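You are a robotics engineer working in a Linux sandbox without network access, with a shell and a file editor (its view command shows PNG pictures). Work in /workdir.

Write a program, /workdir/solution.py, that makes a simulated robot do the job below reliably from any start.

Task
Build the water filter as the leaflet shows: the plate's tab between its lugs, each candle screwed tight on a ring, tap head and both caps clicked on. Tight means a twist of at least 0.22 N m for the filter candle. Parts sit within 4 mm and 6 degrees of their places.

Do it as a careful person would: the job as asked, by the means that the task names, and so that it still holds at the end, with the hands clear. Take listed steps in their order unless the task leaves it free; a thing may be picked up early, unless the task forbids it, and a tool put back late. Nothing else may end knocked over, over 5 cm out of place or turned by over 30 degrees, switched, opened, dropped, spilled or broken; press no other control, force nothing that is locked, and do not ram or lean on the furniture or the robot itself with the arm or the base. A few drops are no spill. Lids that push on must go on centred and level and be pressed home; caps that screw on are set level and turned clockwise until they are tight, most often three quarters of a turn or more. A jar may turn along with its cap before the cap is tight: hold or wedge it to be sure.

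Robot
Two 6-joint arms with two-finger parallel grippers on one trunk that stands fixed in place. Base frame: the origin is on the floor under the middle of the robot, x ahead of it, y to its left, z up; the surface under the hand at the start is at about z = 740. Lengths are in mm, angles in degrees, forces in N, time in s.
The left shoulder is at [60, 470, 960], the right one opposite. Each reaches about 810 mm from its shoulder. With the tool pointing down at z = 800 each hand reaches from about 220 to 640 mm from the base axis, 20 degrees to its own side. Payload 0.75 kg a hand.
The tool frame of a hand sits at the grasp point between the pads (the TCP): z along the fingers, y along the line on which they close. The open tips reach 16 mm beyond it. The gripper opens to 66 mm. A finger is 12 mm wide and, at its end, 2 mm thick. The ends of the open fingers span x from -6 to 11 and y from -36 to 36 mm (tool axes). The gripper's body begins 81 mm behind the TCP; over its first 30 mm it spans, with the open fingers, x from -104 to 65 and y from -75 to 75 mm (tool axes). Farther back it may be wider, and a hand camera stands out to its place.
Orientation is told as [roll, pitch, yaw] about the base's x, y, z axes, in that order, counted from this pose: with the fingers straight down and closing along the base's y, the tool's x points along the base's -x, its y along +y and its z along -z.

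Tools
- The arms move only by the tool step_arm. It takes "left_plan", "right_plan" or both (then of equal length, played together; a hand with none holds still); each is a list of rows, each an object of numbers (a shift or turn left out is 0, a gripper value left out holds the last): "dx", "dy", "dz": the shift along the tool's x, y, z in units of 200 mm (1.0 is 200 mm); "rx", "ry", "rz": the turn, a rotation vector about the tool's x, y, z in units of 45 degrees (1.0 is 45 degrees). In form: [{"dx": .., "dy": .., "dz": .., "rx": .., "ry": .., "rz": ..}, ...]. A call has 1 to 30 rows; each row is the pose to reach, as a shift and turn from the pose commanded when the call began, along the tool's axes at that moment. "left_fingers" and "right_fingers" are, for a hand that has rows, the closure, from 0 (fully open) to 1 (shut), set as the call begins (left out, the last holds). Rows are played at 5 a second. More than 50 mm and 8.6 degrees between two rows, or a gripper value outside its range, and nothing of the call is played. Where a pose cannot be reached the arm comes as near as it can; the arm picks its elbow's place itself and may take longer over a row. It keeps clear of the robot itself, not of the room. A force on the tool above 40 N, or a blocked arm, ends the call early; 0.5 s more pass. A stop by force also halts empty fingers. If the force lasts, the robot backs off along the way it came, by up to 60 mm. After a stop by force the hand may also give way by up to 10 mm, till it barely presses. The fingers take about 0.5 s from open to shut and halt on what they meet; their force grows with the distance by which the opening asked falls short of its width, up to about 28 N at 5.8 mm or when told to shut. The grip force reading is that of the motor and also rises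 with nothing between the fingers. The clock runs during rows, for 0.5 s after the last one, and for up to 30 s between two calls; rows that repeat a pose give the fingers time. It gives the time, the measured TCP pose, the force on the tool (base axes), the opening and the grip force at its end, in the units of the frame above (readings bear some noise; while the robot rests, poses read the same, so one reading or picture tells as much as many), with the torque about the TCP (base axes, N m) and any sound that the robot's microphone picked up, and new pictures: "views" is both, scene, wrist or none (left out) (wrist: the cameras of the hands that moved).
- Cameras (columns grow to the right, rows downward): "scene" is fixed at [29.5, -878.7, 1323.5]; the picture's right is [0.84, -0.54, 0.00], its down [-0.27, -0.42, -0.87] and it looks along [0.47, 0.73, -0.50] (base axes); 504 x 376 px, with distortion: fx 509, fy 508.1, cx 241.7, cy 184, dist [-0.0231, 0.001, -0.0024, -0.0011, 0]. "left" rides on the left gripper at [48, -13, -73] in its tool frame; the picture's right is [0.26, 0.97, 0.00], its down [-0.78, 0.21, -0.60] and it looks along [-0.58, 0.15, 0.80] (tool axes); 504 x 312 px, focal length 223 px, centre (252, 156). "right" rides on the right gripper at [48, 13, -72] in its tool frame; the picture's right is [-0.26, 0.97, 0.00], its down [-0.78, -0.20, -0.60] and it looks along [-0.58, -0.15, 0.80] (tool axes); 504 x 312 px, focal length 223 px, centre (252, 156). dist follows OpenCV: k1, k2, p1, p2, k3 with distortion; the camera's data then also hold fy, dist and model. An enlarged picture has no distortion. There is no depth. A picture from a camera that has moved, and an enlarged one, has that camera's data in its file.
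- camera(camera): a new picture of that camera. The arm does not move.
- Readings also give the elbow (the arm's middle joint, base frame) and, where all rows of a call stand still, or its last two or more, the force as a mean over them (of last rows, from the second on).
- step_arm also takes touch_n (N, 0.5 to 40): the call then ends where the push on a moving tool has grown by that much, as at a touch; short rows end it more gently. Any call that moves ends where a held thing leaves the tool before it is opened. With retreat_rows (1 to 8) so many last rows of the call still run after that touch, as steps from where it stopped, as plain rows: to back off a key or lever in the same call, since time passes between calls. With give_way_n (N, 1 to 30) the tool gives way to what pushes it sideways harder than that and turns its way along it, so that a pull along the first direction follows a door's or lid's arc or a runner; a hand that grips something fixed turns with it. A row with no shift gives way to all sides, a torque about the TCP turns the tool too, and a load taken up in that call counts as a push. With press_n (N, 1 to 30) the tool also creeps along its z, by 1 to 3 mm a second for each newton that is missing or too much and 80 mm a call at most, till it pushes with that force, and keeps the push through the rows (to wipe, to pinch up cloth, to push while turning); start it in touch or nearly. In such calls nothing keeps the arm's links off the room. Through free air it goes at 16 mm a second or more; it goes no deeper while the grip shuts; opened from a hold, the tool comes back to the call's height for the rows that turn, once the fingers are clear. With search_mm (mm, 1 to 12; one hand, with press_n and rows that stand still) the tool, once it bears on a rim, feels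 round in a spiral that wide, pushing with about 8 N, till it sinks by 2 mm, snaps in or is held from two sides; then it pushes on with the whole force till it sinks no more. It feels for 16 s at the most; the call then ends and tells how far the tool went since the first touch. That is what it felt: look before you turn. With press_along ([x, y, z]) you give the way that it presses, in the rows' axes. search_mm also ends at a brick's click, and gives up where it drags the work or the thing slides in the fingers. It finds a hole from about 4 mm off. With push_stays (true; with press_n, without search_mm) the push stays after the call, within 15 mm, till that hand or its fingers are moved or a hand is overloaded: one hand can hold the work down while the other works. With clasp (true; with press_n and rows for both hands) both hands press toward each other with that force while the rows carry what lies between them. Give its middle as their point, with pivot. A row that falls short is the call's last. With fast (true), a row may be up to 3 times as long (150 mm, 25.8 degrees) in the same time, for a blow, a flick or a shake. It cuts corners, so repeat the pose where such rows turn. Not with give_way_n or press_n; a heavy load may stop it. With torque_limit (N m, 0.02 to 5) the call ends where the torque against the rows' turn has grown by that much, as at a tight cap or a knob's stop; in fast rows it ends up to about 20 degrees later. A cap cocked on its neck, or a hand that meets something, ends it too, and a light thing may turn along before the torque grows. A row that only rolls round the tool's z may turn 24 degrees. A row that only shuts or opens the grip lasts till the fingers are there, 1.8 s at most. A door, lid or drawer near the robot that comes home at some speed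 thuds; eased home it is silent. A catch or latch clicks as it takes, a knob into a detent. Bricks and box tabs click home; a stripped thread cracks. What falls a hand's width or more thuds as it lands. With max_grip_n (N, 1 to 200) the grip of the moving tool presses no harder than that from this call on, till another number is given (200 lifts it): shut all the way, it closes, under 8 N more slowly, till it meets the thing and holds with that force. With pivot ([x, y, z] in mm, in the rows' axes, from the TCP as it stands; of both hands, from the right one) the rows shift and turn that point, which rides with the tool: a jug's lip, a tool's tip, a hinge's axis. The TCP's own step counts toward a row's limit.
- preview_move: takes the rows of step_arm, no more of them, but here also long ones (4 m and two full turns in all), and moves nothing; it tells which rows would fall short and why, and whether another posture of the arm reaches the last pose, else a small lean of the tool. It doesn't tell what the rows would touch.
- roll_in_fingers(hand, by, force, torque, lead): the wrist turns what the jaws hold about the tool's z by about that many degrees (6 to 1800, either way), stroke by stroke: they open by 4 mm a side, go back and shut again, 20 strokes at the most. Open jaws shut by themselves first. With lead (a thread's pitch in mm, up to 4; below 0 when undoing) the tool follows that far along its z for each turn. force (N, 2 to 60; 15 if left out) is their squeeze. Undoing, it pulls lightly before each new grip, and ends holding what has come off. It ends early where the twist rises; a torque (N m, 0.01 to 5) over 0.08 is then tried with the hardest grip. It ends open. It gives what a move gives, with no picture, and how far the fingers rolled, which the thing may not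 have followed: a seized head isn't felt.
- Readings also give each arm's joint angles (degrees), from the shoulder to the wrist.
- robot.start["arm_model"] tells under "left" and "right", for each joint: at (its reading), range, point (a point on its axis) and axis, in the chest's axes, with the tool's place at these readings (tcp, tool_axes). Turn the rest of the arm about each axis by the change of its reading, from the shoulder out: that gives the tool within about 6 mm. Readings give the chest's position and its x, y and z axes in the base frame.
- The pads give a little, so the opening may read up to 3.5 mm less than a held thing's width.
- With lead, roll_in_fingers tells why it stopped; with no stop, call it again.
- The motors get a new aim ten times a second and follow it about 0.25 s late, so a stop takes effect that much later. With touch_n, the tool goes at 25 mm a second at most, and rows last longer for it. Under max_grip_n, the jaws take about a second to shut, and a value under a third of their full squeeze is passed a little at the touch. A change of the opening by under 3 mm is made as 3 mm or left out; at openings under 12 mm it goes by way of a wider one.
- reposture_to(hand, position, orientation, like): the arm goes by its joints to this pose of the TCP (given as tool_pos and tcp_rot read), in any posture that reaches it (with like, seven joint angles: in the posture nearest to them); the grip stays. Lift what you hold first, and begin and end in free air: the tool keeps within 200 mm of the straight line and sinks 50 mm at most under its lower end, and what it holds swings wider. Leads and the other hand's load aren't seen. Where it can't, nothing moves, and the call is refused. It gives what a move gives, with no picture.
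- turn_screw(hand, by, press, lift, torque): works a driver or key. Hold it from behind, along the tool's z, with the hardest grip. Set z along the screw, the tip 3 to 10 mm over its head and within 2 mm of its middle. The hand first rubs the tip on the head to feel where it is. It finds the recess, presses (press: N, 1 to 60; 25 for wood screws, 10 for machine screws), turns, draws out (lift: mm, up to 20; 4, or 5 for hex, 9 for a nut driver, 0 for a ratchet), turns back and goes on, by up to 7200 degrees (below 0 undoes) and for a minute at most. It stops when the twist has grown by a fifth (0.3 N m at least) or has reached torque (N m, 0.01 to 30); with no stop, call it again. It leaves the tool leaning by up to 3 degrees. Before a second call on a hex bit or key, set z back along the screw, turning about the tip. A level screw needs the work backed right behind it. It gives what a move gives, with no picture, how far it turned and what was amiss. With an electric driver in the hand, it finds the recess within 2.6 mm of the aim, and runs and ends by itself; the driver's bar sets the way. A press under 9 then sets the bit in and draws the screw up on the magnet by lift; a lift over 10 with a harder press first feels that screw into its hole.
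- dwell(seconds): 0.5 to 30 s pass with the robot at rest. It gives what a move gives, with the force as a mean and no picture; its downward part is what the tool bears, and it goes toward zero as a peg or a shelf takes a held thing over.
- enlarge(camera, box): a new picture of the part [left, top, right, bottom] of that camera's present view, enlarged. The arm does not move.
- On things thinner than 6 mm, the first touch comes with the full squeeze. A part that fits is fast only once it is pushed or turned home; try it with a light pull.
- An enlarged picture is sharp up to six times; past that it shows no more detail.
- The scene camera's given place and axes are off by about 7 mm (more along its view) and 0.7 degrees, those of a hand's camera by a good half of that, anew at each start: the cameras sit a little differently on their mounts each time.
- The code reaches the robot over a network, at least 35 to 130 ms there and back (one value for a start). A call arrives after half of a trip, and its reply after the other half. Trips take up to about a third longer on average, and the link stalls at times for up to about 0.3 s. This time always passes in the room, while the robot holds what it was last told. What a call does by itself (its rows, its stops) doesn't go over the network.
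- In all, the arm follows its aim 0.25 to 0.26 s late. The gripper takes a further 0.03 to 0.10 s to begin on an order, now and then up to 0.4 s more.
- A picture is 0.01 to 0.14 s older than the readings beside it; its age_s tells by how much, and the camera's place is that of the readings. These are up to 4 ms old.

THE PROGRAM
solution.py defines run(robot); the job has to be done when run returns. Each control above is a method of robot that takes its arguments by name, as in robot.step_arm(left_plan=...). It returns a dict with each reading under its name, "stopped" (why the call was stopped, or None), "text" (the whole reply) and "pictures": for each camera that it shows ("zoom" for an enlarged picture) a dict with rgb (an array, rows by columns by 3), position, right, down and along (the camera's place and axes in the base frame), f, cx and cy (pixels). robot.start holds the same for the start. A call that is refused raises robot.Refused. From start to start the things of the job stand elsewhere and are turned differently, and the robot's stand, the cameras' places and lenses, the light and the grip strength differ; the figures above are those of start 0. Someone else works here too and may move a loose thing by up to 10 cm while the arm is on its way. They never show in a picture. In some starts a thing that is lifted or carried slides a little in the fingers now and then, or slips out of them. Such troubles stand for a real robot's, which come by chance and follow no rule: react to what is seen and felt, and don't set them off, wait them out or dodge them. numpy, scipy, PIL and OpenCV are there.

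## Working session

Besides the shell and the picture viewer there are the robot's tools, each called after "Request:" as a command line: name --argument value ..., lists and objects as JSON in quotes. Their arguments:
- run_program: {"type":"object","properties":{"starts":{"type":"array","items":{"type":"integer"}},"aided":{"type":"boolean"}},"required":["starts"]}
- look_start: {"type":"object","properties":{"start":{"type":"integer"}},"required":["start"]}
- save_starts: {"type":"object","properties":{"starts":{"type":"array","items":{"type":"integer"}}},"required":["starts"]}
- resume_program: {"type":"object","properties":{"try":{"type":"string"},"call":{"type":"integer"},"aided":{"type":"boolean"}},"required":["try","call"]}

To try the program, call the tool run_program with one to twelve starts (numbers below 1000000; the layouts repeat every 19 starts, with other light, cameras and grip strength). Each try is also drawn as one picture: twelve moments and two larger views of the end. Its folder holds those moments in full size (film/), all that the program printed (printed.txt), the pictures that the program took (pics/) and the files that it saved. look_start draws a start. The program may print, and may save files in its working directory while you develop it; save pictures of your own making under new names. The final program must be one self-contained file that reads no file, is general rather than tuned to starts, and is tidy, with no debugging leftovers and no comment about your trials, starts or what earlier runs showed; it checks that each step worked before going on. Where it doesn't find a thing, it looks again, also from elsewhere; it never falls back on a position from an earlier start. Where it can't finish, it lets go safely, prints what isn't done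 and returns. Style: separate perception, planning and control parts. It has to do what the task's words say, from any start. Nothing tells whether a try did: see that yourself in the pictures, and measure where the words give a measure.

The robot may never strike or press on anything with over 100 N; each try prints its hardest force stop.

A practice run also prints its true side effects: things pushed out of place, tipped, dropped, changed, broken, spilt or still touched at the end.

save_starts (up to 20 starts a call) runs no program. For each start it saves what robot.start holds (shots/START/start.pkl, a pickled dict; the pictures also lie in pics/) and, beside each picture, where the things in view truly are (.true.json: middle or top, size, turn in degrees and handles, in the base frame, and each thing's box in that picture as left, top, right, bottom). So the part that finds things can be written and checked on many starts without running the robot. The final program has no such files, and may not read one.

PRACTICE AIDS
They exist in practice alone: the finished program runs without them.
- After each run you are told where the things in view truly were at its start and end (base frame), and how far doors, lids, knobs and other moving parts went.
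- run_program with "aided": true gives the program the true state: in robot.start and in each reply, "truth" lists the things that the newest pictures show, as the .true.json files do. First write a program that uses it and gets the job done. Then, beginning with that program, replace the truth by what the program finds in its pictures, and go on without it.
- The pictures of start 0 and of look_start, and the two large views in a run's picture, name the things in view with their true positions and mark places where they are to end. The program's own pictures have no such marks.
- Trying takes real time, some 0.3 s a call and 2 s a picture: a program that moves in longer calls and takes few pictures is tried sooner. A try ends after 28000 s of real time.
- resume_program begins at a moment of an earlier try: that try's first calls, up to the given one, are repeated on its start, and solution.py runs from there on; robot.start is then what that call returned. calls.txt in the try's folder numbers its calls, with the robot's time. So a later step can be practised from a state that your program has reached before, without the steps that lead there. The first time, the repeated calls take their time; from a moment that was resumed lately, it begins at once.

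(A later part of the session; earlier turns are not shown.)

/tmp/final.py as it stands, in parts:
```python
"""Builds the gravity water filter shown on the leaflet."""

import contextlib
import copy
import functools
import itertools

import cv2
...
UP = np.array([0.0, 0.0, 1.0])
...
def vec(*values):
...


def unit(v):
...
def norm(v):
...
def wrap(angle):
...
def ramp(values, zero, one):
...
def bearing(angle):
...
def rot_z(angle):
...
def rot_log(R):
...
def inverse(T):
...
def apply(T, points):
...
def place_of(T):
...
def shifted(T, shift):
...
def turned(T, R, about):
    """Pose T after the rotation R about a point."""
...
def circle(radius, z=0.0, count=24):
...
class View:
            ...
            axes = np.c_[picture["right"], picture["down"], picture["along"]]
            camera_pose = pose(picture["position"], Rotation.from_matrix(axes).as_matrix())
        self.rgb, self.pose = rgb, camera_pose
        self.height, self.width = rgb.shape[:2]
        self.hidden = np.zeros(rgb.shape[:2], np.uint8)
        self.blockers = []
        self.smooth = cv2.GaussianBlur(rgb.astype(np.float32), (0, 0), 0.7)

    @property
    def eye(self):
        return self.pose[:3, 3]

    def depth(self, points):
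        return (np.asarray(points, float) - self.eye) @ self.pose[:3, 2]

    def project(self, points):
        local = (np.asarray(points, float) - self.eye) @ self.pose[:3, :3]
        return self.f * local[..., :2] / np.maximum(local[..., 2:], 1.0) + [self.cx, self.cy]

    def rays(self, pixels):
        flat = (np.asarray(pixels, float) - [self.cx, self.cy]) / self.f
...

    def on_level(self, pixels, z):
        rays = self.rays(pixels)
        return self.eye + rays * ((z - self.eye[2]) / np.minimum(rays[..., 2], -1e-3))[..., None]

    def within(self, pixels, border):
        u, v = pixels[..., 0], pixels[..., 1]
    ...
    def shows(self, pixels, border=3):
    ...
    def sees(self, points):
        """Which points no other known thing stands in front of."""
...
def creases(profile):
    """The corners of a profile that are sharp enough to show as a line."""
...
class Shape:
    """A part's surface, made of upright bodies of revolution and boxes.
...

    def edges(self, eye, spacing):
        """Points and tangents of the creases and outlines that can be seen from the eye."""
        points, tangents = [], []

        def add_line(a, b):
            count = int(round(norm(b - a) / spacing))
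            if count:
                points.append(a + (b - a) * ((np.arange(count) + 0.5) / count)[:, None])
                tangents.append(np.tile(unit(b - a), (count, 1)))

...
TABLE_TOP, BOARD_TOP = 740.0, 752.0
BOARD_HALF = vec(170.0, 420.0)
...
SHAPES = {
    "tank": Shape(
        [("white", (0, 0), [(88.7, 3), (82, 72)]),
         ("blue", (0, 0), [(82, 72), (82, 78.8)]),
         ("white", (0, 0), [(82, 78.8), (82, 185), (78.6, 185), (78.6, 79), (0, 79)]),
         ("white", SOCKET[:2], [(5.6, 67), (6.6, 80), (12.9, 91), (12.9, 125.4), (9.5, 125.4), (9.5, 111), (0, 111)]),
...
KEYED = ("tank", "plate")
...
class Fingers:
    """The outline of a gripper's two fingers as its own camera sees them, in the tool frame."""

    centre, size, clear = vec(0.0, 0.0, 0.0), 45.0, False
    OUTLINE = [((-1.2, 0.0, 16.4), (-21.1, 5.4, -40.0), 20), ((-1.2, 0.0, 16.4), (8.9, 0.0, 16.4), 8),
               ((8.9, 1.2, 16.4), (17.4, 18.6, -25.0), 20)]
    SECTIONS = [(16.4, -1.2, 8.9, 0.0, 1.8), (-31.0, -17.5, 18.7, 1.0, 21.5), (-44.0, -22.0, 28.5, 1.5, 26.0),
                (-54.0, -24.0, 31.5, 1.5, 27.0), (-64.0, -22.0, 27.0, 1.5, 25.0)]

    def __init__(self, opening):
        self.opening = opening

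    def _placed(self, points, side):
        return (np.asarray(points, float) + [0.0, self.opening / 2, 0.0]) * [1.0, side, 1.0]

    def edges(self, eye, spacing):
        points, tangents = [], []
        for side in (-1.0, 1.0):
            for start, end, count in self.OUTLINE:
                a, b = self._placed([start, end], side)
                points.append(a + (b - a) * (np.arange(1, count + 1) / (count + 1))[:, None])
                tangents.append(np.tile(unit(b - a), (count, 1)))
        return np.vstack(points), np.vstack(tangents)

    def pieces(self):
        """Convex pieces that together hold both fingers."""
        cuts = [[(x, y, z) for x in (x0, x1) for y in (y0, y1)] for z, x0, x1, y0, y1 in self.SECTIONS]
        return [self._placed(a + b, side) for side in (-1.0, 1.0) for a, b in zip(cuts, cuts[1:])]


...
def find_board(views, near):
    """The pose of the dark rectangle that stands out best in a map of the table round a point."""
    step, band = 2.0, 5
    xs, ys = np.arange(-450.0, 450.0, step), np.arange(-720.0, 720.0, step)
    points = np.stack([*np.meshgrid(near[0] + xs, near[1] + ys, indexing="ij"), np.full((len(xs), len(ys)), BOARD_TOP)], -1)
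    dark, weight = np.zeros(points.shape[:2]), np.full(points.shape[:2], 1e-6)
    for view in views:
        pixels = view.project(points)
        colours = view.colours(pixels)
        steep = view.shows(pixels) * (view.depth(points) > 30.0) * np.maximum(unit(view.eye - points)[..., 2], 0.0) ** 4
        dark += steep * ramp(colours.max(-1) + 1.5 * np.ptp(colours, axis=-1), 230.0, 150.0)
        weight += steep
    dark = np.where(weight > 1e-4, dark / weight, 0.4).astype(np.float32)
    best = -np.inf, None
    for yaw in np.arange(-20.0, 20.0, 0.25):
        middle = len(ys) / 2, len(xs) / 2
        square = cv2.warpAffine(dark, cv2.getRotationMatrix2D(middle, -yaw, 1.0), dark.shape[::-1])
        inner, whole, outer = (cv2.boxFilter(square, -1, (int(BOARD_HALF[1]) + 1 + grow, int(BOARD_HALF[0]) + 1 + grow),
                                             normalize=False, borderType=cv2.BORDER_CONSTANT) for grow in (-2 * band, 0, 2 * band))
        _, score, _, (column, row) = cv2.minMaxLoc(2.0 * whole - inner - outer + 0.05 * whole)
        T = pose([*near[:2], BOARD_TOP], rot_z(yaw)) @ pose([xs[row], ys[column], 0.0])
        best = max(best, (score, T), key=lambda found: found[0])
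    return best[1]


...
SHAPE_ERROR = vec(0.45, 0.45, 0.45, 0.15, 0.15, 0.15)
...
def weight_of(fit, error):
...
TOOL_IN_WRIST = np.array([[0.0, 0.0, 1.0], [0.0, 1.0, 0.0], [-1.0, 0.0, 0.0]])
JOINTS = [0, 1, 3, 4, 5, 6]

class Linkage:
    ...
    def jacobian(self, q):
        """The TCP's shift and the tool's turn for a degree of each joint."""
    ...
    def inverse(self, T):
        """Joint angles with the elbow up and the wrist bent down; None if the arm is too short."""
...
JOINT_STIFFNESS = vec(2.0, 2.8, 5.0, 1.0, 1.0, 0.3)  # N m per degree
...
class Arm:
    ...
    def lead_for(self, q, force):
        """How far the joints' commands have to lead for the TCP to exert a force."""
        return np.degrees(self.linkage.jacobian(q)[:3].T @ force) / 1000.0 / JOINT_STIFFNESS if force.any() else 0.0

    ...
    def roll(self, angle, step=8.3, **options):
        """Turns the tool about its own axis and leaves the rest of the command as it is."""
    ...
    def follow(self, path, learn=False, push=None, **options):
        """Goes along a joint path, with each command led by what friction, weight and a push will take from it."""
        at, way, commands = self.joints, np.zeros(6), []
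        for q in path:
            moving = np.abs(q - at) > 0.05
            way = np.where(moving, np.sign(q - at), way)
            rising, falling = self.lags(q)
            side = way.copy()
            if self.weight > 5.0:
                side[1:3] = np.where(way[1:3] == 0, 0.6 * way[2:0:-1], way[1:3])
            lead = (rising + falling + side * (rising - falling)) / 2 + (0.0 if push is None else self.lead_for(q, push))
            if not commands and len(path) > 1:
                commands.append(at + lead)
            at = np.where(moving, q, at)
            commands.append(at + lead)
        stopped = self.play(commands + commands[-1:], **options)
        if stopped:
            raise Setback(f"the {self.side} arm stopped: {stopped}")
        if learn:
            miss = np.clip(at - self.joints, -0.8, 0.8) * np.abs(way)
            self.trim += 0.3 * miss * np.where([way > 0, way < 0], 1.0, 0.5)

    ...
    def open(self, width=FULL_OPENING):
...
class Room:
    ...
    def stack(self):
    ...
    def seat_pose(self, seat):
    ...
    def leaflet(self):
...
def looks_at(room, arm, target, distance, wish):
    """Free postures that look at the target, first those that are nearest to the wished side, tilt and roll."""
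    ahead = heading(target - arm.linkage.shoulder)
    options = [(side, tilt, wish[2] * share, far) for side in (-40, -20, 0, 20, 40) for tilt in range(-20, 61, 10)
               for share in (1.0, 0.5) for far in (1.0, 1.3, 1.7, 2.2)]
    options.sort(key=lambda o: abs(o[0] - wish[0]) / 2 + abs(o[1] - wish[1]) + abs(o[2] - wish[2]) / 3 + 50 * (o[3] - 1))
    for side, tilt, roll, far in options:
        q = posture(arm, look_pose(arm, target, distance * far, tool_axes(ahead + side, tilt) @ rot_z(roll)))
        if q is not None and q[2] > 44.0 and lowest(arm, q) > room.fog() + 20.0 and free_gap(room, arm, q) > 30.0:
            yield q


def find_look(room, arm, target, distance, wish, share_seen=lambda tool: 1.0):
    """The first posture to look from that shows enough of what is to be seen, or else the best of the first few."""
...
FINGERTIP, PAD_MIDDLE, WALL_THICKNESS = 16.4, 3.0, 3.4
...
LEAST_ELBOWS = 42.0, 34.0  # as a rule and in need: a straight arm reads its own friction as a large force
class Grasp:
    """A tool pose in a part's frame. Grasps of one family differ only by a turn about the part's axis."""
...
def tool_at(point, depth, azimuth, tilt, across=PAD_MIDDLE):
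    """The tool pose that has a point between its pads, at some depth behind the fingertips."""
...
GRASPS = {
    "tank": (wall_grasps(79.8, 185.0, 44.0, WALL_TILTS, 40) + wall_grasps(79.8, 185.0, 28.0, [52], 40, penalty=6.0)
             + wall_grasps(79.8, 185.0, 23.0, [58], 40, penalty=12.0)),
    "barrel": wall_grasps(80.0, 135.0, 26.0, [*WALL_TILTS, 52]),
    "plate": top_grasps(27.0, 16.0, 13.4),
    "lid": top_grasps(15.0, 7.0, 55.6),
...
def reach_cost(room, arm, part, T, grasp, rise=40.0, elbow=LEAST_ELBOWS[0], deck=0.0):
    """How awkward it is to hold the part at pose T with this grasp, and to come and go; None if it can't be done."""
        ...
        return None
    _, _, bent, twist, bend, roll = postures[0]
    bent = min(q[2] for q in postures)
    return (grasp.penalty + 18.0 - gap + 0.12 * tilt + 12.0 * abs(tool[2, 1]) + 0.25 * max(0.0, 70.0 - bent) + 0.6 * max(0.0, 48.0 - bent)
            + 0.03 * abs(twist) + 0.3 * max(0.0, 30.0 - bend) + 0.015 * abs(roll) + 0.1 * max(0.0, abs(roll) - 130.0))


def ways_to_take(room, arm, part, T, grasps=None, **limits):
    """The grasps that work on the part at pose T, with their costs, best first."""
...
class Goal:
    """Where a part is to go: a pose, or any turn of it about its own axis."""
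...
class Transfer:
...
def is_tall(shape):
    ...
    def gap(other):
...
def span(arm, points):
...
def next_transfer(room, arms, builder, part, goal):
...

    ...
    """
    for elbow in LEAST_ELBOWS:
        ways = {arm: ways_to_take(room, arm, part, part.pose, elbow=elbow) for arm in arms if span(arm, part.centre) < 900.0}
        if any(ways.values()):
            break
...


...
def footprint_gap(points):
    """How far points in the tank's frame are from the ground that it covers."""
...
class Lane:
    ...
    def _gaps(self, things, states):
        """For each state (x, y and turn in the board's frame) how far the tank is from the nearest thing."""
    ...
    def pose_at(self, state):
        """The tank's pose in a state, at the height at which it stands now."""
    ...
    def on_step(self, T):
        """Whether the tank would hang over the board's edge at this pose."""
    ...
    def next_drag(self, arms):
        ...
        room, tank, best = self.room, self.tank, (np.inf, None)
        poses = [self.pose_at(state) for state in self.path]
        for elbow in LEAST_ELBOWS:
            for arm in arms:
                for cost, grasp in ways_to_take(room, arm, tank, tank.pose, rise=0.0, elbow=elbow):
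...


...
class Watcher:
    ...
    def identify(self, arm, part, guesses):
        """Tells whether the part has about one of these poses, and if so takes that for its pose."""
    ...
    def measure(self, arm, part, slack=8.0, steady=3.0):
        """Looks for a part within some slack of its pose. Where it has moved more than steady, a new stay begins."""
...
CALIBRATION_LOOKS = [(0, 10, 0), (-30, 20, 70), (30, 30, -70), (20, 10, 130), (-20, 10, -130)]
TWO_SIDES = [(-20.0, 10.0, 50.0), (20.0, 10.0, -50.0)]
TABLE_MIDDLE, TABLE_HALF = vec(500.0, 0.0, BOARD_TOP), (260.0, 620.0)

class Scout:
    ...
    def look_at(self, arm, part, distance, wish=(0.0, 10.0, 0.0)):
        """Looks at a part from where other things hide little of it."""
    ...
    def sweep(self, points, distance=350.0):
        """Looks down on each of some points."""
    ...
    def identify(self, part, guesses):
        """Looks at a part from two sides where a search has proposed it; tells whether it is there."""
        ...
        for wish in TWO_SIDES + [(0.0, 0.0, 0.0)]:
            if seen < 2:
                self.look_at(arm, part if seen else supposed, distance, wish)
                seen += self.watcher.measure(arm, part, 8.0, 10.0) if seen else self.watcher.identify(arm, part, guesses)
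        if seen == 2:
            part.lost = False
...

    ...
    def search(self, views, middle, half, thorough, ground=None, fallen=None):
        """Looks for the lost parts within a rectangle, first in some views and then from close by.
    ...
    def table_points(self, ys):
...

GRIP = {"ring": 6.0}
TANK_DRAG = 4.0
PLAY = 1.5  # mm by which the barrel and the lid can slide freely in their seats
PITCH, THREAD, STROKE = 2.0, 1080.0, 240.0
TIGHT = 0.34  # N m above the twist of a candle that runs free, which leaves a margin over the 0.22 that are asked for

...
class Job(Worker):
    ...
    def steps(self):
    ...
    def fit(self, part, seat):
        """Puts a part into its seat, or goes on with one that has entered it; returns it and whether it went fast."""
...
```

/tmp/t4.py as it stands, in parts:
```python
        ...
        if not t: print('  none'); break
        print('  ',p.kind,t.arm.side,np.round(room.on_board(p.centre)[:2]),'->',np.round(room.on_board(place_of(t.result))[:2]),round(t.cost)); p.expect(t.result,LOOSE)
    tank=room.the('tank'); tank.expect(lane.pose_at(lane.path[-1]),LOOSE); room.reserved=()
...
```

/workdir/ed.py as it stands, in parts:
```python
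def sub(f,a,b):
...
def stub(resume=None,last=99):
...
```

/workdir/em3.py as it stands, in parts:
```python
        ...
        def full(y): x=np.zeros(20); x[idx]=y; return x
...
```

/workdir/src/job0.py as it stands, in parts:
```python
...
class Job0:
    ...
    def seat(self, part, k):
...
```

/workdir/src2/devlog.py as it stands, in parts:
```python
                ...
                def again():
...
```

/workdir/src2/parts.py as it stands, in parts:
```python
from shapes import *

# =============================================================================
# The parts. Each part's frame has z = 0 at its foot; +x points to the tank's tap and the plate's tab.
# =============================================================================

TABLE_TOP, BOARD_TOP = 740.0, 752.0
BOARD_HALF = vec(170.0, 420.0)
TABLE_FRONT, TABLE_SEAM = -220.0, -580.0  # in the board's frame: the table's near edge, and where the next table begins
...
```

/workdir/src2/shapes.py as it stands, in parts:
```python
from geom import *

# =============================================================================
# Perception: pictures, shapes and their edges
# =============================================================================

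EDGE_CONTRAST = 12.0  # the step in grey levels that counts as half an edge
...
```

```bash
cd /workdir; cat > lint.py <<'E'
import ast,sys,collections,re
src=open(sys.argv[1]).read(); tree=ast.parse(src)
words=collections.Counter(re.findall(r'[A-Za-z_]\w*',re.sub(r'""".*?"""|#.*?$','',src,flags=re.S|re.M)))
for n in ast.walk(tree):
    if isinstance(n,(ast.FunctionDef,ast.ClassDef)) and words[n.name]<2 and not n.name.startswith('__'): print('unused def',n.name)
    if isinstance(n,ast.Name) and isinstance(n.ctx,ast.Store) and words[n.id]<2: print('unused name',n.id,n.lineno)
    if isinstance(n,ast.Attribute) and isinstance(n.ctx,ast.Store) and words[n.attr]<2: print('unused attr',n.attr,n.lineno)
    if isinstance(n,ast.FunctionDef):
        loads={m.id for m in ast.walk(n) if isinstance(m,ast.Name) and isinstance(m.ctx,ast.Load)}
        for m in ast.walk(n):
            if isinstance(m,ast.Name) and isinstance(m.ctx,ast.Store) and m.id not in loads and m.id!='_': print('unused local',n.name,m.id)
        for a in n.args.args:
            if a.arg not in loads and a.arg!='self': print('unused arg',n.name,a.arg)
attrs_load={n.attr for n in ast.walk(tree) if isinstance(n,ast.Attribute) and isinstance(n.ctx,ast.Load)}
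print('stored only',{n.attr for n in ast.walk(tree) if isinstance(n,ast.Attribute) and isinstance(n.ctx,ast.Store)}-attrs_load)
top=collections.Counter(n.name for n in tree.body if isinstance(n,(ast.FunctionDef,ast.ClassDef))); print('dups',[k for k,v in top.items() if v>1])
E
python3 lint.py /tmp/final.py; for f in geom shapes parts fing find calib kin arm room plan haul watch move work job; do awk -v f=$f 'length>120{print f":"NR":"$0}' src2/$f.py; done; grep -n "\.weight\|weight" src2/*.py | grep -v "calib\|shapes\|find\|exp\|dev"
```

```text
unused def run
unused def on_level
unused arg edges eye
unused arg edges spacing
unused def result
unused name TABLE_HALF 2060
stored only set()
dups []
shapes:125:        self.rings = np.array(sorted({(x, y, *corner) for _, (x, y), profile in lathes for corner in creases(profile)}), float)
shapes:126:        self.face_colours = np.array([c for c, _, profile in lathes for _ in profile[1:]] + [b[0] for b in boxes] + [""])
shapes:131:        self.hull = np.vstack([circle(r, z, 16) + [x, y, 0] for _, (x, y), profile in lathes for r, z in profile] + solids)
shapes:216:    return Shape(lathes, [(colour, low + place_of(T), high + place_of(T)) for shape, T in placed for colour, low, high in shape.boxes])
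shapes:230:        keep = view.shows(pixels + 2 * normals) & view.shows(pixels - 2 * normals) & (view.depth(apply(T, self.points)) > 10)
shapes:263:        self.pose, self.score, self.count, self.share, self.seen, self.information = T, score, count, share, seen, information
parts:30:    "lid": Shape([("white", (0, 0), [(76, 0), (76, 8.4), (85, 8.4), (85, 13), (27.8, 13), (27.8, 29), (24.7, 29), (24.7, 7.4)])]),
parts:31:    "strainer": Shape([("steel", (0, 0), [(0, 0), (21, 0), (23.4, 3), (23.4, 28), (28.2, 28), (28.2, 31.6), (23.5, 31.6),
parts:44:INVENTORY = ["tank", "plate", "lid", "barrel"] + ["candle"] * 3 + ["ring"] * 3 + ["dust cap", "tap head", "strainer", "vent cap"]
fing:39:            for depth in (-14.0, -7.0, 0.0, 7.0, 14.0) for guess in slide_search(fingers, pose(view.pose[:3, 2] * depth), view, 12, 2)]
find:39:    return 1.0 if shape.clear or not matches else float(np.average([m[0] for m in matches], weights=[m[1] for m in matches]))
find:50:            for guess in guesses for T in slide_search(shape, guess, view, slack, keep) + [guess] * (keep > 1 or slack < 5.0)]
find:57:    """How well the view shows the plate's tab at this pose, which is all that tells one third of a turn from the next."""
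find:68:    points = np.stack([*np.meshgrid(near[0] + xs, near[1] + ys, indexing="ij"), np.full((len(xs), len(ys)), BOARD_TOP)], -1)
find:82:                                             normalize=False, borderType=cv2.BORDER_CONSTANT) for grow in (-2 * band, 0, 2 * band))
find:160:        spots = np.stack(np.meshgrid(*[np.arange(m - h, m + h, step) for m, h in zip(middle, half)], [0.0]), -1)[:, :, 0]
find:174:            found.append((float(best[row, column]), shifted(rests[scores[:, row, column].argmax()], spots[row, column])))
calib:36:        stay.sightings.append((arm, arm.joints, arm.linkage.jacobian(arm.joints), fit.seen, weight_of(fit, SHAPE_ERROR)))
arm:14:    [[0, 0, 0, 0.2], [-1.77, -0.66, -0.66, 0.33], [-0.38, -2.34, 0, 0.63], [0, 0, 0, 0.15], [0, 0, -1.1, 0.3], [0, 0, 0, 0.2]],
arm:28:    return dict(zip(("dx", "dy", "dz", "rx", "ry", "rz"), np.r_[step[:3, 3] / 200.0, rot_log(step[:3, :3]) / 45.0].tolist()))
arm:130:            lead = (rising + falling + side * (rising - falling)) / 2 + (0.0 if push is None else self.lead_for(q, push))
arm:177:        self.held, self.grasp, self.in_hand, self.bare_trim = part, grasp, inverse(self.tool) @ part.pose, self.trim.copy()
room:131:        lines = [(a + UP * z, b + UP * z) for a, b in zip(corners, corners[1:] + corners[:1]) for z in (0.0, TABLE_TOP - BOARD_TOP)]
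room:291:    options.sort(key=lambda o: abs(o[0] - wish[0]) / 2 + abs(o[1] - wish[1]) + abs(o[2] - wish[2]) / 3 + 50 * (o[3] - 1))
plan:51:        grasps += [Grasp(("wall", side, tilt), tool_at(bearing(angle) * radius + UP * height, depth / 2, angle + chord, tilt),
plan:80:    if any(q is None or q[2] < elbow - 6.0 for q in postures) or postures[0][2] < elbow or np.ptp(postures, axis=0).max() > 60.0:
plan:96:    return (grasp.penalty + 18.0 - gap + 0.12 * tilt + 12.0 * abs(tool[2, 1]) + 0.25 * max(0.0, 70.0 - bent) + 0.6 * max(0.0, 48.0 - bent)
plan:104:    costs = [(reach_cost(room, arm, part, T, grasp, deck=deck, **limits), grasp) for grasp in grasps or GRASPS[part.kind]]
plan:127:    """The way to a goal for a part as it lies in the hand; the fingers may come to rest a little before the part does."""
plan:130:        way = Goal(shifted(goal.pose, UP * height), goal.any_turn, goal.rise, goal.most_tilt + 6.0).way(room, arm, arm.held, grasp)
plan:167:    return sorted((other for other in room.parts if other is not part and other not in room.stack() and gap(other) < 50.0), key=gap)
plan:188:        elbow_room = 25.0 * (shape is SHAPES["tank"] or is_tall(part.shape) and shape in low) + 100.0 * (k < len(strays))
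plan:212:    return Goal(room.seat_pose(seat), seat.kind not in KEYED, seat.rise, 7.0 if seat.screws else 21.0 if seat.clicks or seat.kind == "barrel" else 41.0)
plan:250:        ways = {arm: ways_to_take(room, arm, part, part.pose, elbow=elbow) for arm in arms if span(arm, part.centre) < 900.0}
haul:40:        held = [part for part in room.parts if any(norm((place_of(stay.pose) - part.centre)[:2]) < 8.0 for _, stay in room.holders)]
haul:45:            toll += ramp(self._gaps([(part.shape, part.pose)], self.states), 30.0, 12.0) * (0.8 + 3.0 * (part.kind in KEYED))
haul:57:                gaps[near] = np.minimum(gaps[near], footprint_gap(np.c_[cosine * dx + sine * dy, cosine * dy - sine * dx]))
haul:72:        first = np.argmin(np.linalg.norm(self.states[:, :2] - start[:2], axis=1) + np.abs(wrap(self.states[:, 2] - start[2])))
haul:114:            pull, lever = unit(place_of(T) - place_of(before)), unit((T[:3, :3] @ place_of(grasp.pose)) * [1.0, 1.0, 0.0])
haul:127:                    options = [(np.mean(steps[:n]) + 200.0 / n * (n < len(poses)) + 30.0 * self.on_step(poses[n - 1]), n)
haul:130:                        if total < best[0] and reach_cost(room, arm, tank, poses[n - 1], grasp, 0.0, elbow - 6.0) is not None:
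watch:54:        guesses = guesses + [turned(T, rot_z(angle), apply(T, part.shape.centre)) for T in aslant for angle in range(30, 360, 30)]
move:50:        return min(self.arms, key=lambda arm: span(arm, point) + 60.0 * (arm in self.parked) + 300.0 * (arm.held is not None))
move:76:        postures = [find_look(self.room, arm, apply(tank.pose, [30.0, 0.0, 120.0]), 330.0, wish) for wish in CALIBRATION_LOOKS]
move:118:                seen += self.watcher.measure(arm, part, 8.0, 10.0) if seen else self.watcher.identify(arm, part, guesses)
move:221:            views = self.sweep(self.table_points((90.0, 260.0, 430.0, 580.0, -760.0, -600.0, -430.0, -260.0, -90.0)), 320.0)
work:14:PECKS = ([np.zeros(6)] * 2 + [np.r_[bearing(a) * 1.5, 0.0, 0.0, 1.5 * (-1) ** k] for k, a in enumerate((0, 180, 120, 300, 240, 60))]
work:172:                return arm.follow(path, push=TANK_DRAG * unit((place_of(poses[-1]) - place_of(arm.tool)) * [1.0, 1.0, 0.0]) + UP * 2.0)
work:226:        """Dips the far side of a part that is held by its wall into the seat, and slides it on till the near side follows."""
work:327:            stopped = arm.roll(min(room_to_turn, 58.0 if ending else left - 30.0), 2.0 if ending else 8.3, torque_limit=0.22)
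job:61:        """Moves one part that is in the tank's way, or stands up a candle that might roll; tells whether there was one."""
job:65:        parts = sorted({*blockers, *rolling}, key=lambda part: (part not in rolling, -part.shape.size, span(self.right, part.centre)))
src2/arm.py:11:# How far (degrees) a command has to lead each joint against friction and the arm's weight, when the joint
src2/arm.py:38:        self.held, self.in_hand, self.grasp, self.weight, self.empty_opening = None, None, None, 0.0, 0.0
src2/arm.py:81:        return LAGS @ np.r_[self.linkage.levers(q), 1.0] + self.trim + self.lead_for(q, UP * self.weight)
src2/arm.py:121:        """Goes along a joint path, with each command led by what friction, weight and a push will take from it."""
src2/arm.py:128:            if self.weight > 5.0:
src2/arm.py:182:        self.held, self.trim, self.weight = None, self.bare_trim, 0.0
```

```bash
cd /workdir; cp -r src2 bak_1530; cat > /tmp/e4.py <<'E'
from ed import *
# ---- dead code
sub('shapes.py','''    def on_level(self, pixels, z):
        rays = self.rays(pixels)
        return self.eye + rays * ((z - self.eye[2]) / np.minimum(rays[..., 2], -1e-3))[..., None]

''','')
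sub('plan.py','''
    @property
    def result(self):
        return self.tool @ inverse(self.grasp.pose)
''','')
sub('move.py','TABLE_MIDDLE, TABLE_HALF = vec(500.0, 0.0, BOARD_TOP), (260.0, 620.0)','TABLE_MIDDLE = vec(500.0, 0.0, BOARD_TOP)')
sub('arm.py','self.held, self.in_hand, self.grasp, self.weight, self.empty_opening = None, None, None, 0.0, 0.0','self.held, self.in_hand, self.grasp, self.empty_opening = None, None, None, 0.0')
sub('arm.py',' + self.trim + self.lead_for(q, UP * self.weight)',' + self.trim')
sub('arm.py','''            side = way.copy()
            if self.weight > 5.0:
                side[1:3] = np.where(way[1:3] == 0, 0.6 * way[2:0:-1], way[1:3])
            lead = (rising + falling + side * (rising - falling)) / 2 + (0.0 if push is None else self.lead_for(q, push))
''','''            lead = (rising + falling + way * (rising - falling)) / 2
            if push is not None:
                lead += self.lead_for(q, push)
''')
sub('arm.py','self.held, self.trim, self.weight = None, self.bare_trim, 0.0','self.held, self.trim = None, self.bare_trim')
sub('arm.py',' / 1000.0 / JOINT_STIFFNESS if force.any() else 0.0',' / 1000.0 / JOINT_STIFFNESS')
# ---- long lines
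sub('shapes.py','''        self.rings = np.array(sorted({(x, y, *corner) for _, (x, y), profile in lathes for corner in creases(profile)}), float)
        self.face_colours = np.array([c for c, _, profile in lathes for _ in profile[1:]] + [b[0] for b in boxes] + [""])
''','''        rings = {(x, y, *corner) for _, (x, y), profile in lathes for corner in creases(profile)}
        self.rings = np.array(sorted(rings), float)
        colours = [colour for colour, _, profile in lathes for _ in profile[1:]] + [box[0] for box in boxes]
        self.face_colours = np.array(colours + [""])
''')
sub('shapes.py','''        self.hull = np.vstack([circle(r, z, 16) + [x, y, 0] for _, (x, y), profile in lathes for r, z in profile] + solids)
''','''        hoops = [circle(r, z, 16) + [x, y, 0] for _, (x, y), profile in lathes for r, z in profile]
        self.hull = np.vstack(hoops + solids)
''')
sub('shapes.py','''    return Shape(lathes, [(colour, low + place_of(T), high + place_of(T)) for shape, T in placed for colour, low, high in shape.boxes])
''','''    boxes = [(colour, low + place_of(T), high + place_of(T)) for shape, T in placed for colour, low, high in shape.boxes]
    return Shape(lathes, boxes)
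'''.replace('for shape, T in placed for colour, low','\n             for shape, T in placed for colour, low').replace(') \n',')\n'))
sub('shapes.py','''        keep = view.shows(pixels + 2 * normals) & view.shows(pixels - 2 * normals) & (view.depth(apply(T, self.points)) > 10)
        keep &= view.sees(apply(T, self.points))
''','''        keep = view.shows(pixels + 2 * normals) & view.shows(pixels - 2 * normals)
        keep &= (view.depth(apply(T, self.points)) > 10) & view.sees(apply(T, self.points))
''')
sub('shapes.py','''        self.pose, self.score, self.count, self.share, self.seen, self.information = T, score, count, share, seen, information
''','''        self.pose, self.score, self.count, self.share = T, score, count, share
        self.seen, self.information = seen, information
''')
sub('parts.py','''(85, 13), (27.8, 13), (27.8, 29), (24.7, 29), (24.7, 7.4)])]),''','''(85, 13), (27.8, 13), (27.8, 29), (24.7, 29),
                                     (24.7, 7.4)])]),''')
sub('parts.py','''(28.2, 31.6), (23.5, 31.6),
                                          (23.5, 42),''','''(28.2, 31.6),
                                          (23.5, 31.6), (23.5, 42),''')
sub('parts.py','''INVENTORY = ["tank", "plate", "lid", "barrel"] + ["candle"] * 3 + ["ring"] * 3 + ["dust cap", "tap head", "strainer", "vent cap"]''',
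'''INVENTORY = (["tank", "plate", "lid", "barrel"] + ["candle"] * 3 + ["ring"] * 3
             + ["dust cap", "tap head", "strainer", "vent cap"])''')
sub('fing.py','''            for depth in (-14.0, -7.0, 0.0, 7.0, 14.0) for guess in slide''','''            for depth in (-14.0, -7.0, 0.0, 7.0, 14.0)
            for guess in slide''')
sub('fing.py','''from shapes import *


class Fingers''','''from shapes import *

# =============================================================================
# Perception: the fingers, which hide things and tell where the camera sits on the hand
# =============================================================================


class Fingers''')
sub('fing.py','''    OUTLINE = [''','''    # Edges of one finger as (start, end, number of points), and its cross-sections as (z, x from, x to, y from, y to).
    OUTLINE = [''')
sub('fing.py','''    def edges(self, eye, spacing):
''','''    def edges(self, _eye, _spacing):
''')
sub('kin.py','''from geom import *
''','''from geom import *

# =============================================================================
# Control: kinematics
# =============================================================================
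''')
sub('kin.py','JOINTS = [0, 1, 3, 4, 5, 6]','JOINTS = [0, 1, 3, 4, 5, 6]  # those of the seven readings that belong to joints that move')
sub('find.py','''    return 1.0 if shape.clear or not matches else float(np.average([m[0] for m in matches], weights=[m[1] for m in matches]))
''','''    if shape.clear or not matches:
        return 1.0
    return float(np.average([match for match, _ in matches], weights=[count for _, count in matches]))
''')
sub('find.py','''            for guess in guesses for T in slide_search''','''            for guess in guesses
            for T in slide_search''')
sub('find.py','''which is all that tells one third of a turn from the next."""''','''which alone tells one third of a turn from the next."""''')
sub('find.py','''    points = np.stack([*np.meshgrid(near[0] + xs, near[1] + ys, indexing="ij"), np.full((len(xs), len(ys)), BOARD_TOP)], -1)
''','''    points = np.stack(np.meshgrid(near[0] + xs, near[1] + ys, [BOARD_TOP], indexing="ij"), -1)[:, :, 0]
''')
sub('find.py','''        inner, whole, outer = (cv2.boxFilter(square, -1, (int(BOARD_HALF[1]) + 1 + grow, int(BOARD_HALF[0]) + 1 + grow),
                                             normalize=False, borderType=cv2.BORDER_CONSTANT) for grow in (-2 * band, 0, 2 * band))
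''','''        inner, whole, outer = (cv2.boxFilter(square, -1, size, normalize=False, borderType=cv2.BORDER_CONSTANT)
                               for size in sizes)
''')
sub('find.py','''    best = -np.inf, None
    for yaw in np.arange(-20.0''','''    sizes = [(int(BOARD_HALF[1]) + 1 + grow, int(BOARD_HALF[0]) + 1 + grow) for grow in (-2 * band, 0, 2 * band)]
    best = -np.inf, None
    for yaw in np.arange(-20.0''')
sub('find.py','''        spots = np.stack(np.meshgrid(*[np.arange(m - h, m + h, step) for m, h in zip(middle, half)], [0.0]), -1)[:, :, 0]
''','''        xs, ys = (np.arange(m - h, m + h, step) for m, h in zip(middle, half))
        spots = np.stack(np.meshgrid(xs, ys, [0.0]), -1)[:, :, 0]
''')
sub('find.py','''            found.append((float(best[row, column]), shifted(rests[scores[:, row, column].argmax()], spots[row, column])))
''','''            rest = rests[scores[:, row, column].argmax()]
            found.append((float(best[row, column]), shifted(rest, spots[row, column])))
''')
sub('calib.py','''        stay.sightings.append((arm, arm.joints, arm.linkage.jacobian(arm.joints), fit.seen, weight_of(fit, SHAPE_ERROR)))
''','''        by_joints = arm.linkage.jacobian(arm.joints)
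        stay.sightings.append((arm, arm.joints, by_joints, fit.seen, weight_of(fit, SHAPE_ERROR)))
''')
sub('arm.py','''    [[0, 0, 0, 0.2], [-1.77, -0.66, -0.66, 0.33], [-0.38, -2.34, 0, 0.63], [0, 0, 0, 0.15], [0, 0, -1.1, 0.3], [0, 0, 0, 0.2]],
    [[0, 0, 0, -0.15], [-5.25, -2.79, -2.95, -0.61], [-0.27, -3.76, 0, 0.07], [0, 0, 0, -0.13], [0, 0, -1.1, -0.25],
     [0, 0, 0, -0.15]]])''','''    [[0, 0, 0, 0.2], [-1.77, -0.66, -0.66, 0.33], [-0.38, -2.34, 0, 0.63],
     [0, 0, 0, 0.15], [0, 0, -1.1, 0.3], [0, 0, 0, 0.2]],
    [[0, 0, 0, -0.15], [-5.25, -2.79, -2.95, -0.61], [-0.27, -3.76, 0, 0.07],
     [0, 0, 0, -0.13], [0, 0, -1.1, -0.25], [0, 0, 0, -0.15]]])''')
sub('arm.py','''    return dict(zip(("dx", "dy", "dz", "rx", "ry", "rz"), np.r_[step[:3, 3] / 200.0, rot_log(step[:3, :3]) / 45.0].tolist()))
''','''    values = np.r_[step[:3, 3] / 200.0, rot_log(step[:3, :3]) / 45.0]
    return dict(zip(("dx", "dy", "dz", "rx", "ry", "rz"), values.tolist()))
''')
sub('arm.py','''        self.held, self.grasp, self.in_hand, self.bare_trim = part, grasp, inverse(self.tool) @ part.pose, self.trim.copy()
''','''        self.held, self.grasp, self.in_hand = part, grasp, inverse(self.tool) @ part.pose
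        self.bare_trim = self.trim.copy()
''')
sub('room.py','''        lines = [(a + UP * z, b + UP * z) for a, b in zip(corners, corners[1:] + corners[:1]) for z in (0.0, TABLE_TOP - BOARD_TOP)]
''','''        lines = [(a + UP * z, b + UP * z) for a, b in zip(corners, corners[1:] + corners[:1])
                 for z in (0.0, TABLE_TOP - BOARD_TOP)]
''')
sub('room.py','''    options = [(side, tilt, wish[2] * share, far) for side in (-40, -20, 0, 20, 40) for tilt in range(-20, 61, 10)
               for share in (1.0, 0.5) for far in (1.0, 1.3, 1.7, 2.2)]
    options.sort(key=lambda o: abs(o[0] - wish[0]) / 2 + abs(o[1] - wish[1]) + abs(o[2] - wish[2]) / 3 + 50 * (o[3] - 1))
''','''    options = [(side, tilt, wish[2] * share, far) for side in (-40, -20, 0, 20, 40) for tilt in range(-20, 61, 10)
               for share in (1.0, 0.5) for far in (1.0, 1.3, 1.7, 2.2)]
    options.sort(key=lambda option: np.abs(np.subtract(option, [*wish, 1.0])) @ [1 / 2, 1.0, 1 / 3, 50.0])
''')
sub('plan.py','''        grasps += [Grasp(("wall", side, tilt), tool_at(bearing(angle) * radius + UP * height, depth / 2, angle + chord, tilt),
                         WALL_THICKNESS, penalty) for angle in range(skip, 361 - max(skip, 1), 10)]
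''','''        for angle in range(skip, 361 - max(skip, 1), 10):
            tool = tool_at(bearing(angle) * radius + UP * height, depth / 2, angle + chord, tilt)
            grasps.append(Grasp(("wall", side, tilt), tool, WALL_THICKNESS, penalty))
''')
sub('plan.py','''    if any(q is None or q[2] < elbow - 6.0 for q in postures) or postures[0][2] < elbow or np.ptp(postures, axis=0).max() > 60.0:
        return None
''','''    if any(q is None or q[2] < elbow - 6.0 for q in postures):
        return None
    if postures[0][2] < elbow or np.ptp(postures, axis=0).max() > 60.0:
        return None
''')
sub('plan.py','''    _, _, bent, twist, bend, roll = postures[0]
    bent = min(q[2] for q in postures)
    return (grasp.penalty + 18.0 - gap + 0.12 * tilt + 12.0 * abs(tool[2, 1]) + 0.25 * max(0.0, 70.0 - bent) + 0.6 * max(0.0, 48.0 - bent)
            + 0.03 * abs(twist) + 0.3 * max(0.0, 30.0 - bend) + 0.015 * abs(roll) + 0.1 * max(0.0, abs(roll) - 130.0))
''','''    bent, (twist, bend, roll) = min(q[2] for q in postures), postures[0][3:]
    at_elbow = 0.25 * max(0.0, 70.0 - bent) + 0.6 * max(0.0, 48.0 - bent)
    at_wrist = 0.03 * abs(twist) + 0.3 * max(0.0, 30.0 - bend) + 0.015 * abs(roll) + 0.1 * max(0.0, abs(roll) - 130.0)
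    return grasp.penalty + 18.0 - gap + 0.12 * tilt + 12.0 * abs(tool[2, 1]) + at_elbow + at_wrist
''')
sub('plan.py','''    costs = [(reach_cost(room, arm, part, T, grasp, deck=deck, **limits), grasp) for grasp in grasps or GRASPS[part.kind]]
''','''    costs = [(reach_cost(room, arm, part, T, grasp, deck=deck, **limits), grasp)
             for grasp in grasps or GRASPS[part.kind]]
''')
sub('plan.py','''the fingers may come to rest a little before the part does."""''','''the fingers may touch down a little before it does."""''')
sub('plan.py','''        way = Goal(shifted(goal.pose, UP * height), goal.any_turn, goal.rise, goal.most_tilt + 6.0).way(room, arm, arm.held, grasp)
''','''        raised = Goal(shifted(goal.pose, UP * height), goal.any_turn, goal.rise, goal.most_tilt + 6.0)
        way = raised.way(room, arm, arm.held, grasp)
''')
sub('plan.py','''    return sorted((other for other in room.parts if other is not part and other not in room.stack() and gap(other) < 50.0), key=gap)
''','''    loose = [other for other in room.parts if other is not part and other not in room.stack()]
    return sorted((other for other in loose if gap(other) < 50.0), key=gap)
''')
sub('plan.py','''        elbow_room = 25.0 * (shape is SHAPES["tank"] or is_tall(part.shape) and shape in low) + 100.0 * (k < len(strays))
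''','''        crowds = shape is SHAPES["tank"] or is_tall(part.shape) and shape in low
        elbow_room = 25.0 * crowds + 100.0 * (k < len(strays))
''')
sub('plan.py','''    return Goal(room.seat_pose(seat), seat.kind not in KEYED, seat.rise, 7.0 if seat.screws else 21.0 if seat.clicks or seat.kind == "barrel" else 41.0)
''','''    most_tilt = 7.0 if seat.screws else 21.0 if seat.clicks or seat.kind == "barrel" else 41.0
    return Goal(room.seat_pose(seat), seat.kind not in KEYED, seat.rise, most_tilt)
''')
sub('plan.py','''    for elbow in LEAST_ELBOWS:
        ways = {arm: ways_to_take(room, arm, part, part.pose, elbow=elbow) for arm in arms if span(arm, part.centre) < 900.0}
''','''    near = [arm for arm in arms if span(arm, part.centre) < 900.0]
    for elbow in LEAST_ELBOWS:
        ways = {arm: ways_to_take(room, arm, part, part.pose, elbow=elbow) for arm in near}
''')
sub('haul.py','''        held = [part for part in room.parts if any(norm((place_of(stay.pose) - part.centre)[:2]) < 8.0 for _, stay in room.holders)]
''','''        held = [part for part in room.parts for _, stay in room.holders
                if norm((place_of(stay.pose) - part.centre)[:2]) < 8.0]
''')
sub('haul.py','''            toll += ramp(self._gaps([(part.shape, part.pose)], self.states), 30.0, 12.0) * (0.8 + 3.0 * (part.kind in KEYED))
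''','''            in_the_way = ramp(self._gaps([(part.shape, part.pose)], self.states), 30.0, 12.0)
            toll += in_the_way * (0.8 + 3.0 * (part.kind in KEYED))
''')
sub('haul.py','''                gaps[near] = np.minimum(gaps[near], footprint_gap(np.c_[cosine * dx + sine * dy, cosine * dy - sine * dx]))
''','''                from_tank = np.c_[cosine * dx + sine * dy, cosine * dy - sine * dx]
                gaps[near] = np.minimum(gaps[near], footprint_gap(from_tank))
''')
sub('haul.py','''        first = np.argmin(np.linalg.norm(self.states[:, :2] - start[:2], axis=1) + np.abs(wrap(self.states[:, 2] - start[2])))
''','''        from_start = self.states - start
        first = np.argmin(np.linalg.norm(from_start[:, :2], axis=1) + np.abs(wrap(from_start[:, 2])))
''')
sub('haul.py','''            pull, lever = unit(place_of(T) - place_of(before)), unit((T[:3, :3] @ place_of(grasp.pose)) * [1.0, 1.0, 0.0])
''','''            pull = unit(place_of(T) - place_of(before))
            lever = unit((T[:3, :3] @ place_of(grasp.pose)) * [1.0, 1.0, 0.0])
''')
sub('haul.py','''                    options = [(np.mean(steps[:n]) + 200.0 / n * (n < len(poses)) + 30.0 * self.on_step(poses[n - 1]), n)
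                               for n in range(min(3, len(poses)), len(steps) + 1)]
                    for total, n in sorted((total + 0.5 * cost, n) for total, n in options):
                        if total < best[0] and reach_cost(room, arm, tank, poses[n - 1], grasp, 0.0, elbow - 6.0) is not None:
                            best = total, (arm, grasp, poses[:n])
''','''                    options = [(0.5 * cost + np.mean(steps[:n]) + stops[n - 1], n)
                               for n in range(min(3, len(poses)), len(steps) + 1)]
                    for total, n in sorted(options):
                        if total >= best[0]:
                            break
                        if reach_cost(room, arm, tank, poses[n - 1], grasp, 0.0, elbow - 6.0) is not None:
                            best = total, (arm, grasp, poses[:n])
''')
sub('haul.py','''        poses = [self.pose_at(state) for state in self.path]
        for elbow''','''        poses = [self.pose_at(state) for state in self.path]
        stops = [200.0 / n * (n < len(poses)) + 30.0 * self.on_step(T) for n, T in enumerate(poses, 1)]
        for elbow''')
sub('watch.py','''        guesses = guesses + [turned(T, rot_z(angle), apply(T, part.shape.centre)) for T in aslant for angle in range(30, 360, 30)]
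''','''        guesses = guesses + [turned(T, rot_z(angle), apply(T, part.shape.centre))
                             for T in aslant for angle in range(30, 360, 30)]
''')
sub('move.py','''        return min(self.arms, key=lambda arm: span(arm, point) + 60.0 * (arm in self.parked) + 300.0 * (arm.held is not None))
''','''        costs = [span(arm, point) + 60.0 * (arm in self.parked) + 300.0 * (arm.held is not None) for arm in self.arms]
        return self.arms[int(np.argmin(costs))]
''')
sub('move.py','''        postures = [find_look(self.room, arm, apply(tank.pose, [30.0, 0.0, 120.0]), 330.0, wish) for wish in CALIBRATION_LOOKS]
''','''        target = apply(tank.pose, [30.0, 0.0, 120.0])
        postures = [find_look(self.room, arm, target, 330.0, wish) for wish in CALIBRATION_LOOKS]
''')
sub('move.py','''            if seen < 2:
                self.look_at(arm, part if seen else supposed, distance, wish)
                seen += self.watcher.measure(arm, part, 8.0, 10.0) if seen else self.watcher.identify(arm, part, guesses)
''','''            if seen == 0:
                self.look_at(arm, supposed, distance, wish)
                seen += self.watcher.identify(arm, part, guesses)
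            elif seen == 1:
                self.look_at(arm, part, distance, wish)
                seen += self.watcher.measure(arm, part, 8.0, 10.0)
''')
sub('move.py','''            views = self.sweep(self.table_points((90.0, 260.0, 430.0, 580.0, -760.0, -600.0, -430.0, -260.0, -90.0)), 320.0)
            self.search(views, TABLE''','''            points = self.table_points((90.0, 260.0, 430.0, 580.0, -760.0, -600.0, -430.0, -260.0, -90.0))
            self.search(self.sweep(points, 320.0), TABLE''')
sub('work.py','''PECKS = ([np.zeros(6)] * 2 + [np.r_[bearing(a) * 1.5, 0.0, 0.0, 1.5 * (-1) ** k] for k, a in enumerate((0, 180, 120, 300, 240, 60))]
''','''PECKS = ([np.zeros(6)] * 2
         + [np.r_[bearing(a) * 1.5, 0.0, 0.0, 1.5 * (-1) ** k] for k, a in enumerate((0, 180, 120, 300, 240, 60))]
''')
sub('work.py','''            try:
                return arm.follow(path, push=TANK_DRAG * unit((place_of(poses[-1]) - place_of(arm.tool)) * [1.0, 1.0, 0.0]) + UP * 2.0)
''','''            onward = unit((place_of(poses[-1]) - place_of(arm.tool)) * [1.0, 1.0, 0.0])
            try:
                return arm.follow(path, push=onward * TANK_DRAG + UP * 2.0)
''')
sub('work.py','''Dips the far side of a part that is held by its wall into the seat, and slides it on till the near side follows.''','''Dips the far side of a part held by its wall into the seat, and slides it on till the near side follows.''')
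sub('work.py','''            stopped = arm.roll(min(room_to_turn, 58.0 if ending else left - 30.0), 2.0 if ending else 8.3, torque_limit=0.22)
''','''            turn = min(room_to_turn, 58.0 if ending else left - 30.0)
            stopped = arm.roll(turn, 2.0 if ending else 8.3, torque_limit=0.22)
''')
sub('work.py','''GRIP = {"ring": 6.0}
TANK_DRAG = 4.0
''','''GRIP = {"ring": 6.0}  # N, for parts that the full grip would squash
TANK_DRAG = 4.0  # N that it takes to slide the tank
''')
sub('work.py','''PITCH, THREAD, STROKE = 2.0, 1080.0, 240.0
''','''PITCH, THREAD, STROKE = 2.0, 1080.0, 240.0  # a candle's mm a turn and degrees in all, and the degrees of one stroke
''')
sub('job.py','''Moves one part that is in the tank's way, or stands up a candle that might roll; tells whether there was one.''','''Moves a part that is in the tank's way, or stands up a candle that might roll; tells whether it did.''')
sub('job.py','''        parts = sorted({*blockers, *rolling}, key=lambda part: (part not in rolling, -part.shape.size, span(self.right, part.centre)))
''','''        parts = sorted({*blockers, *rolling},
                       key=lambda part: (part not in rolling, -part.shape.size, span(self.right, part.centre)))
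''')
sub('geom.py','''"""Builds the gravity water filter shown on the leaflet."""''','''"""Builds the gravity water filter shown on the leaflet.

Perception fits models of the parts to the edges in the hand cameras' pictures, and calibrates the arms from the
same sightings. Planning chooses grasps, free routes and places to set things down. Control slides the tank to where
the right arm reaches all over it and then fits the parts in the leaflet's order. Each step is checked by sight,
feel or sound; one that fails raises a Setback, after which lost parts are looked for and the step is tried again.
"""''')
stub(None,99)
E
PYTHONPATH=/workdir python3 /tmp/e4.py; python3 build.py /tmp/final.py; python3 lint.py /tmp/final.py; awk 'length>120{print NR": "$0}' /tmp/final.py; grep -n "on_level\|\.result\|\.weight" src2/dev*.py src2/harness.py; sed -i 's/place_of(t.result)/place_of(t.tool@inverse(t.grasp.pose))/; s/p.expect(t.result/p.expect(t.tool@inverse(t.grasp.pose)/' /tmp/t4.py; time python3 /tmp/t4.py 057_start62; grep -n "def joined" -A 8 src2/shapes.py
```

```text
unused def run
unused arg edges _eye
unused arg edges _spacing
stored only set()
dups []
057_start62
   barrel right [  81. -212.] -> [-170. -810.] 1
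   candle right [  26. -367.] -> [-130. -230.] 0
   candle right [ 121. -367.] -> [-230. -660.] 4
   best grasp {'candle4': 0, 'candle5': 0, 'candle6': 6, 'ring7': 1, 'ring8': 0, 'ring9': 2, 'vent cap13': 2}
211:def joined(placed):
212-    """One shape made of several, each given with its upright pose in the frame of the whole."""
213-    lathes = [(colour, apply(T, [*axis, 0.0])[:2], [(r, z + T[2, 3]) for r, z in profile])
214-              for shape, T in placed for colour, axis, profile in shape.lathes if not shape.clear]
215-    boxes = [(colour, low + place_of(T), high + place_of(T))
216-             for shape, T in placed for colour, low, high in shape.boxes]
217-    return Shape(lathes, boxes)
218-
219-
real	0m23.862s
user	0m23.881s
sys	0m0.394s
```

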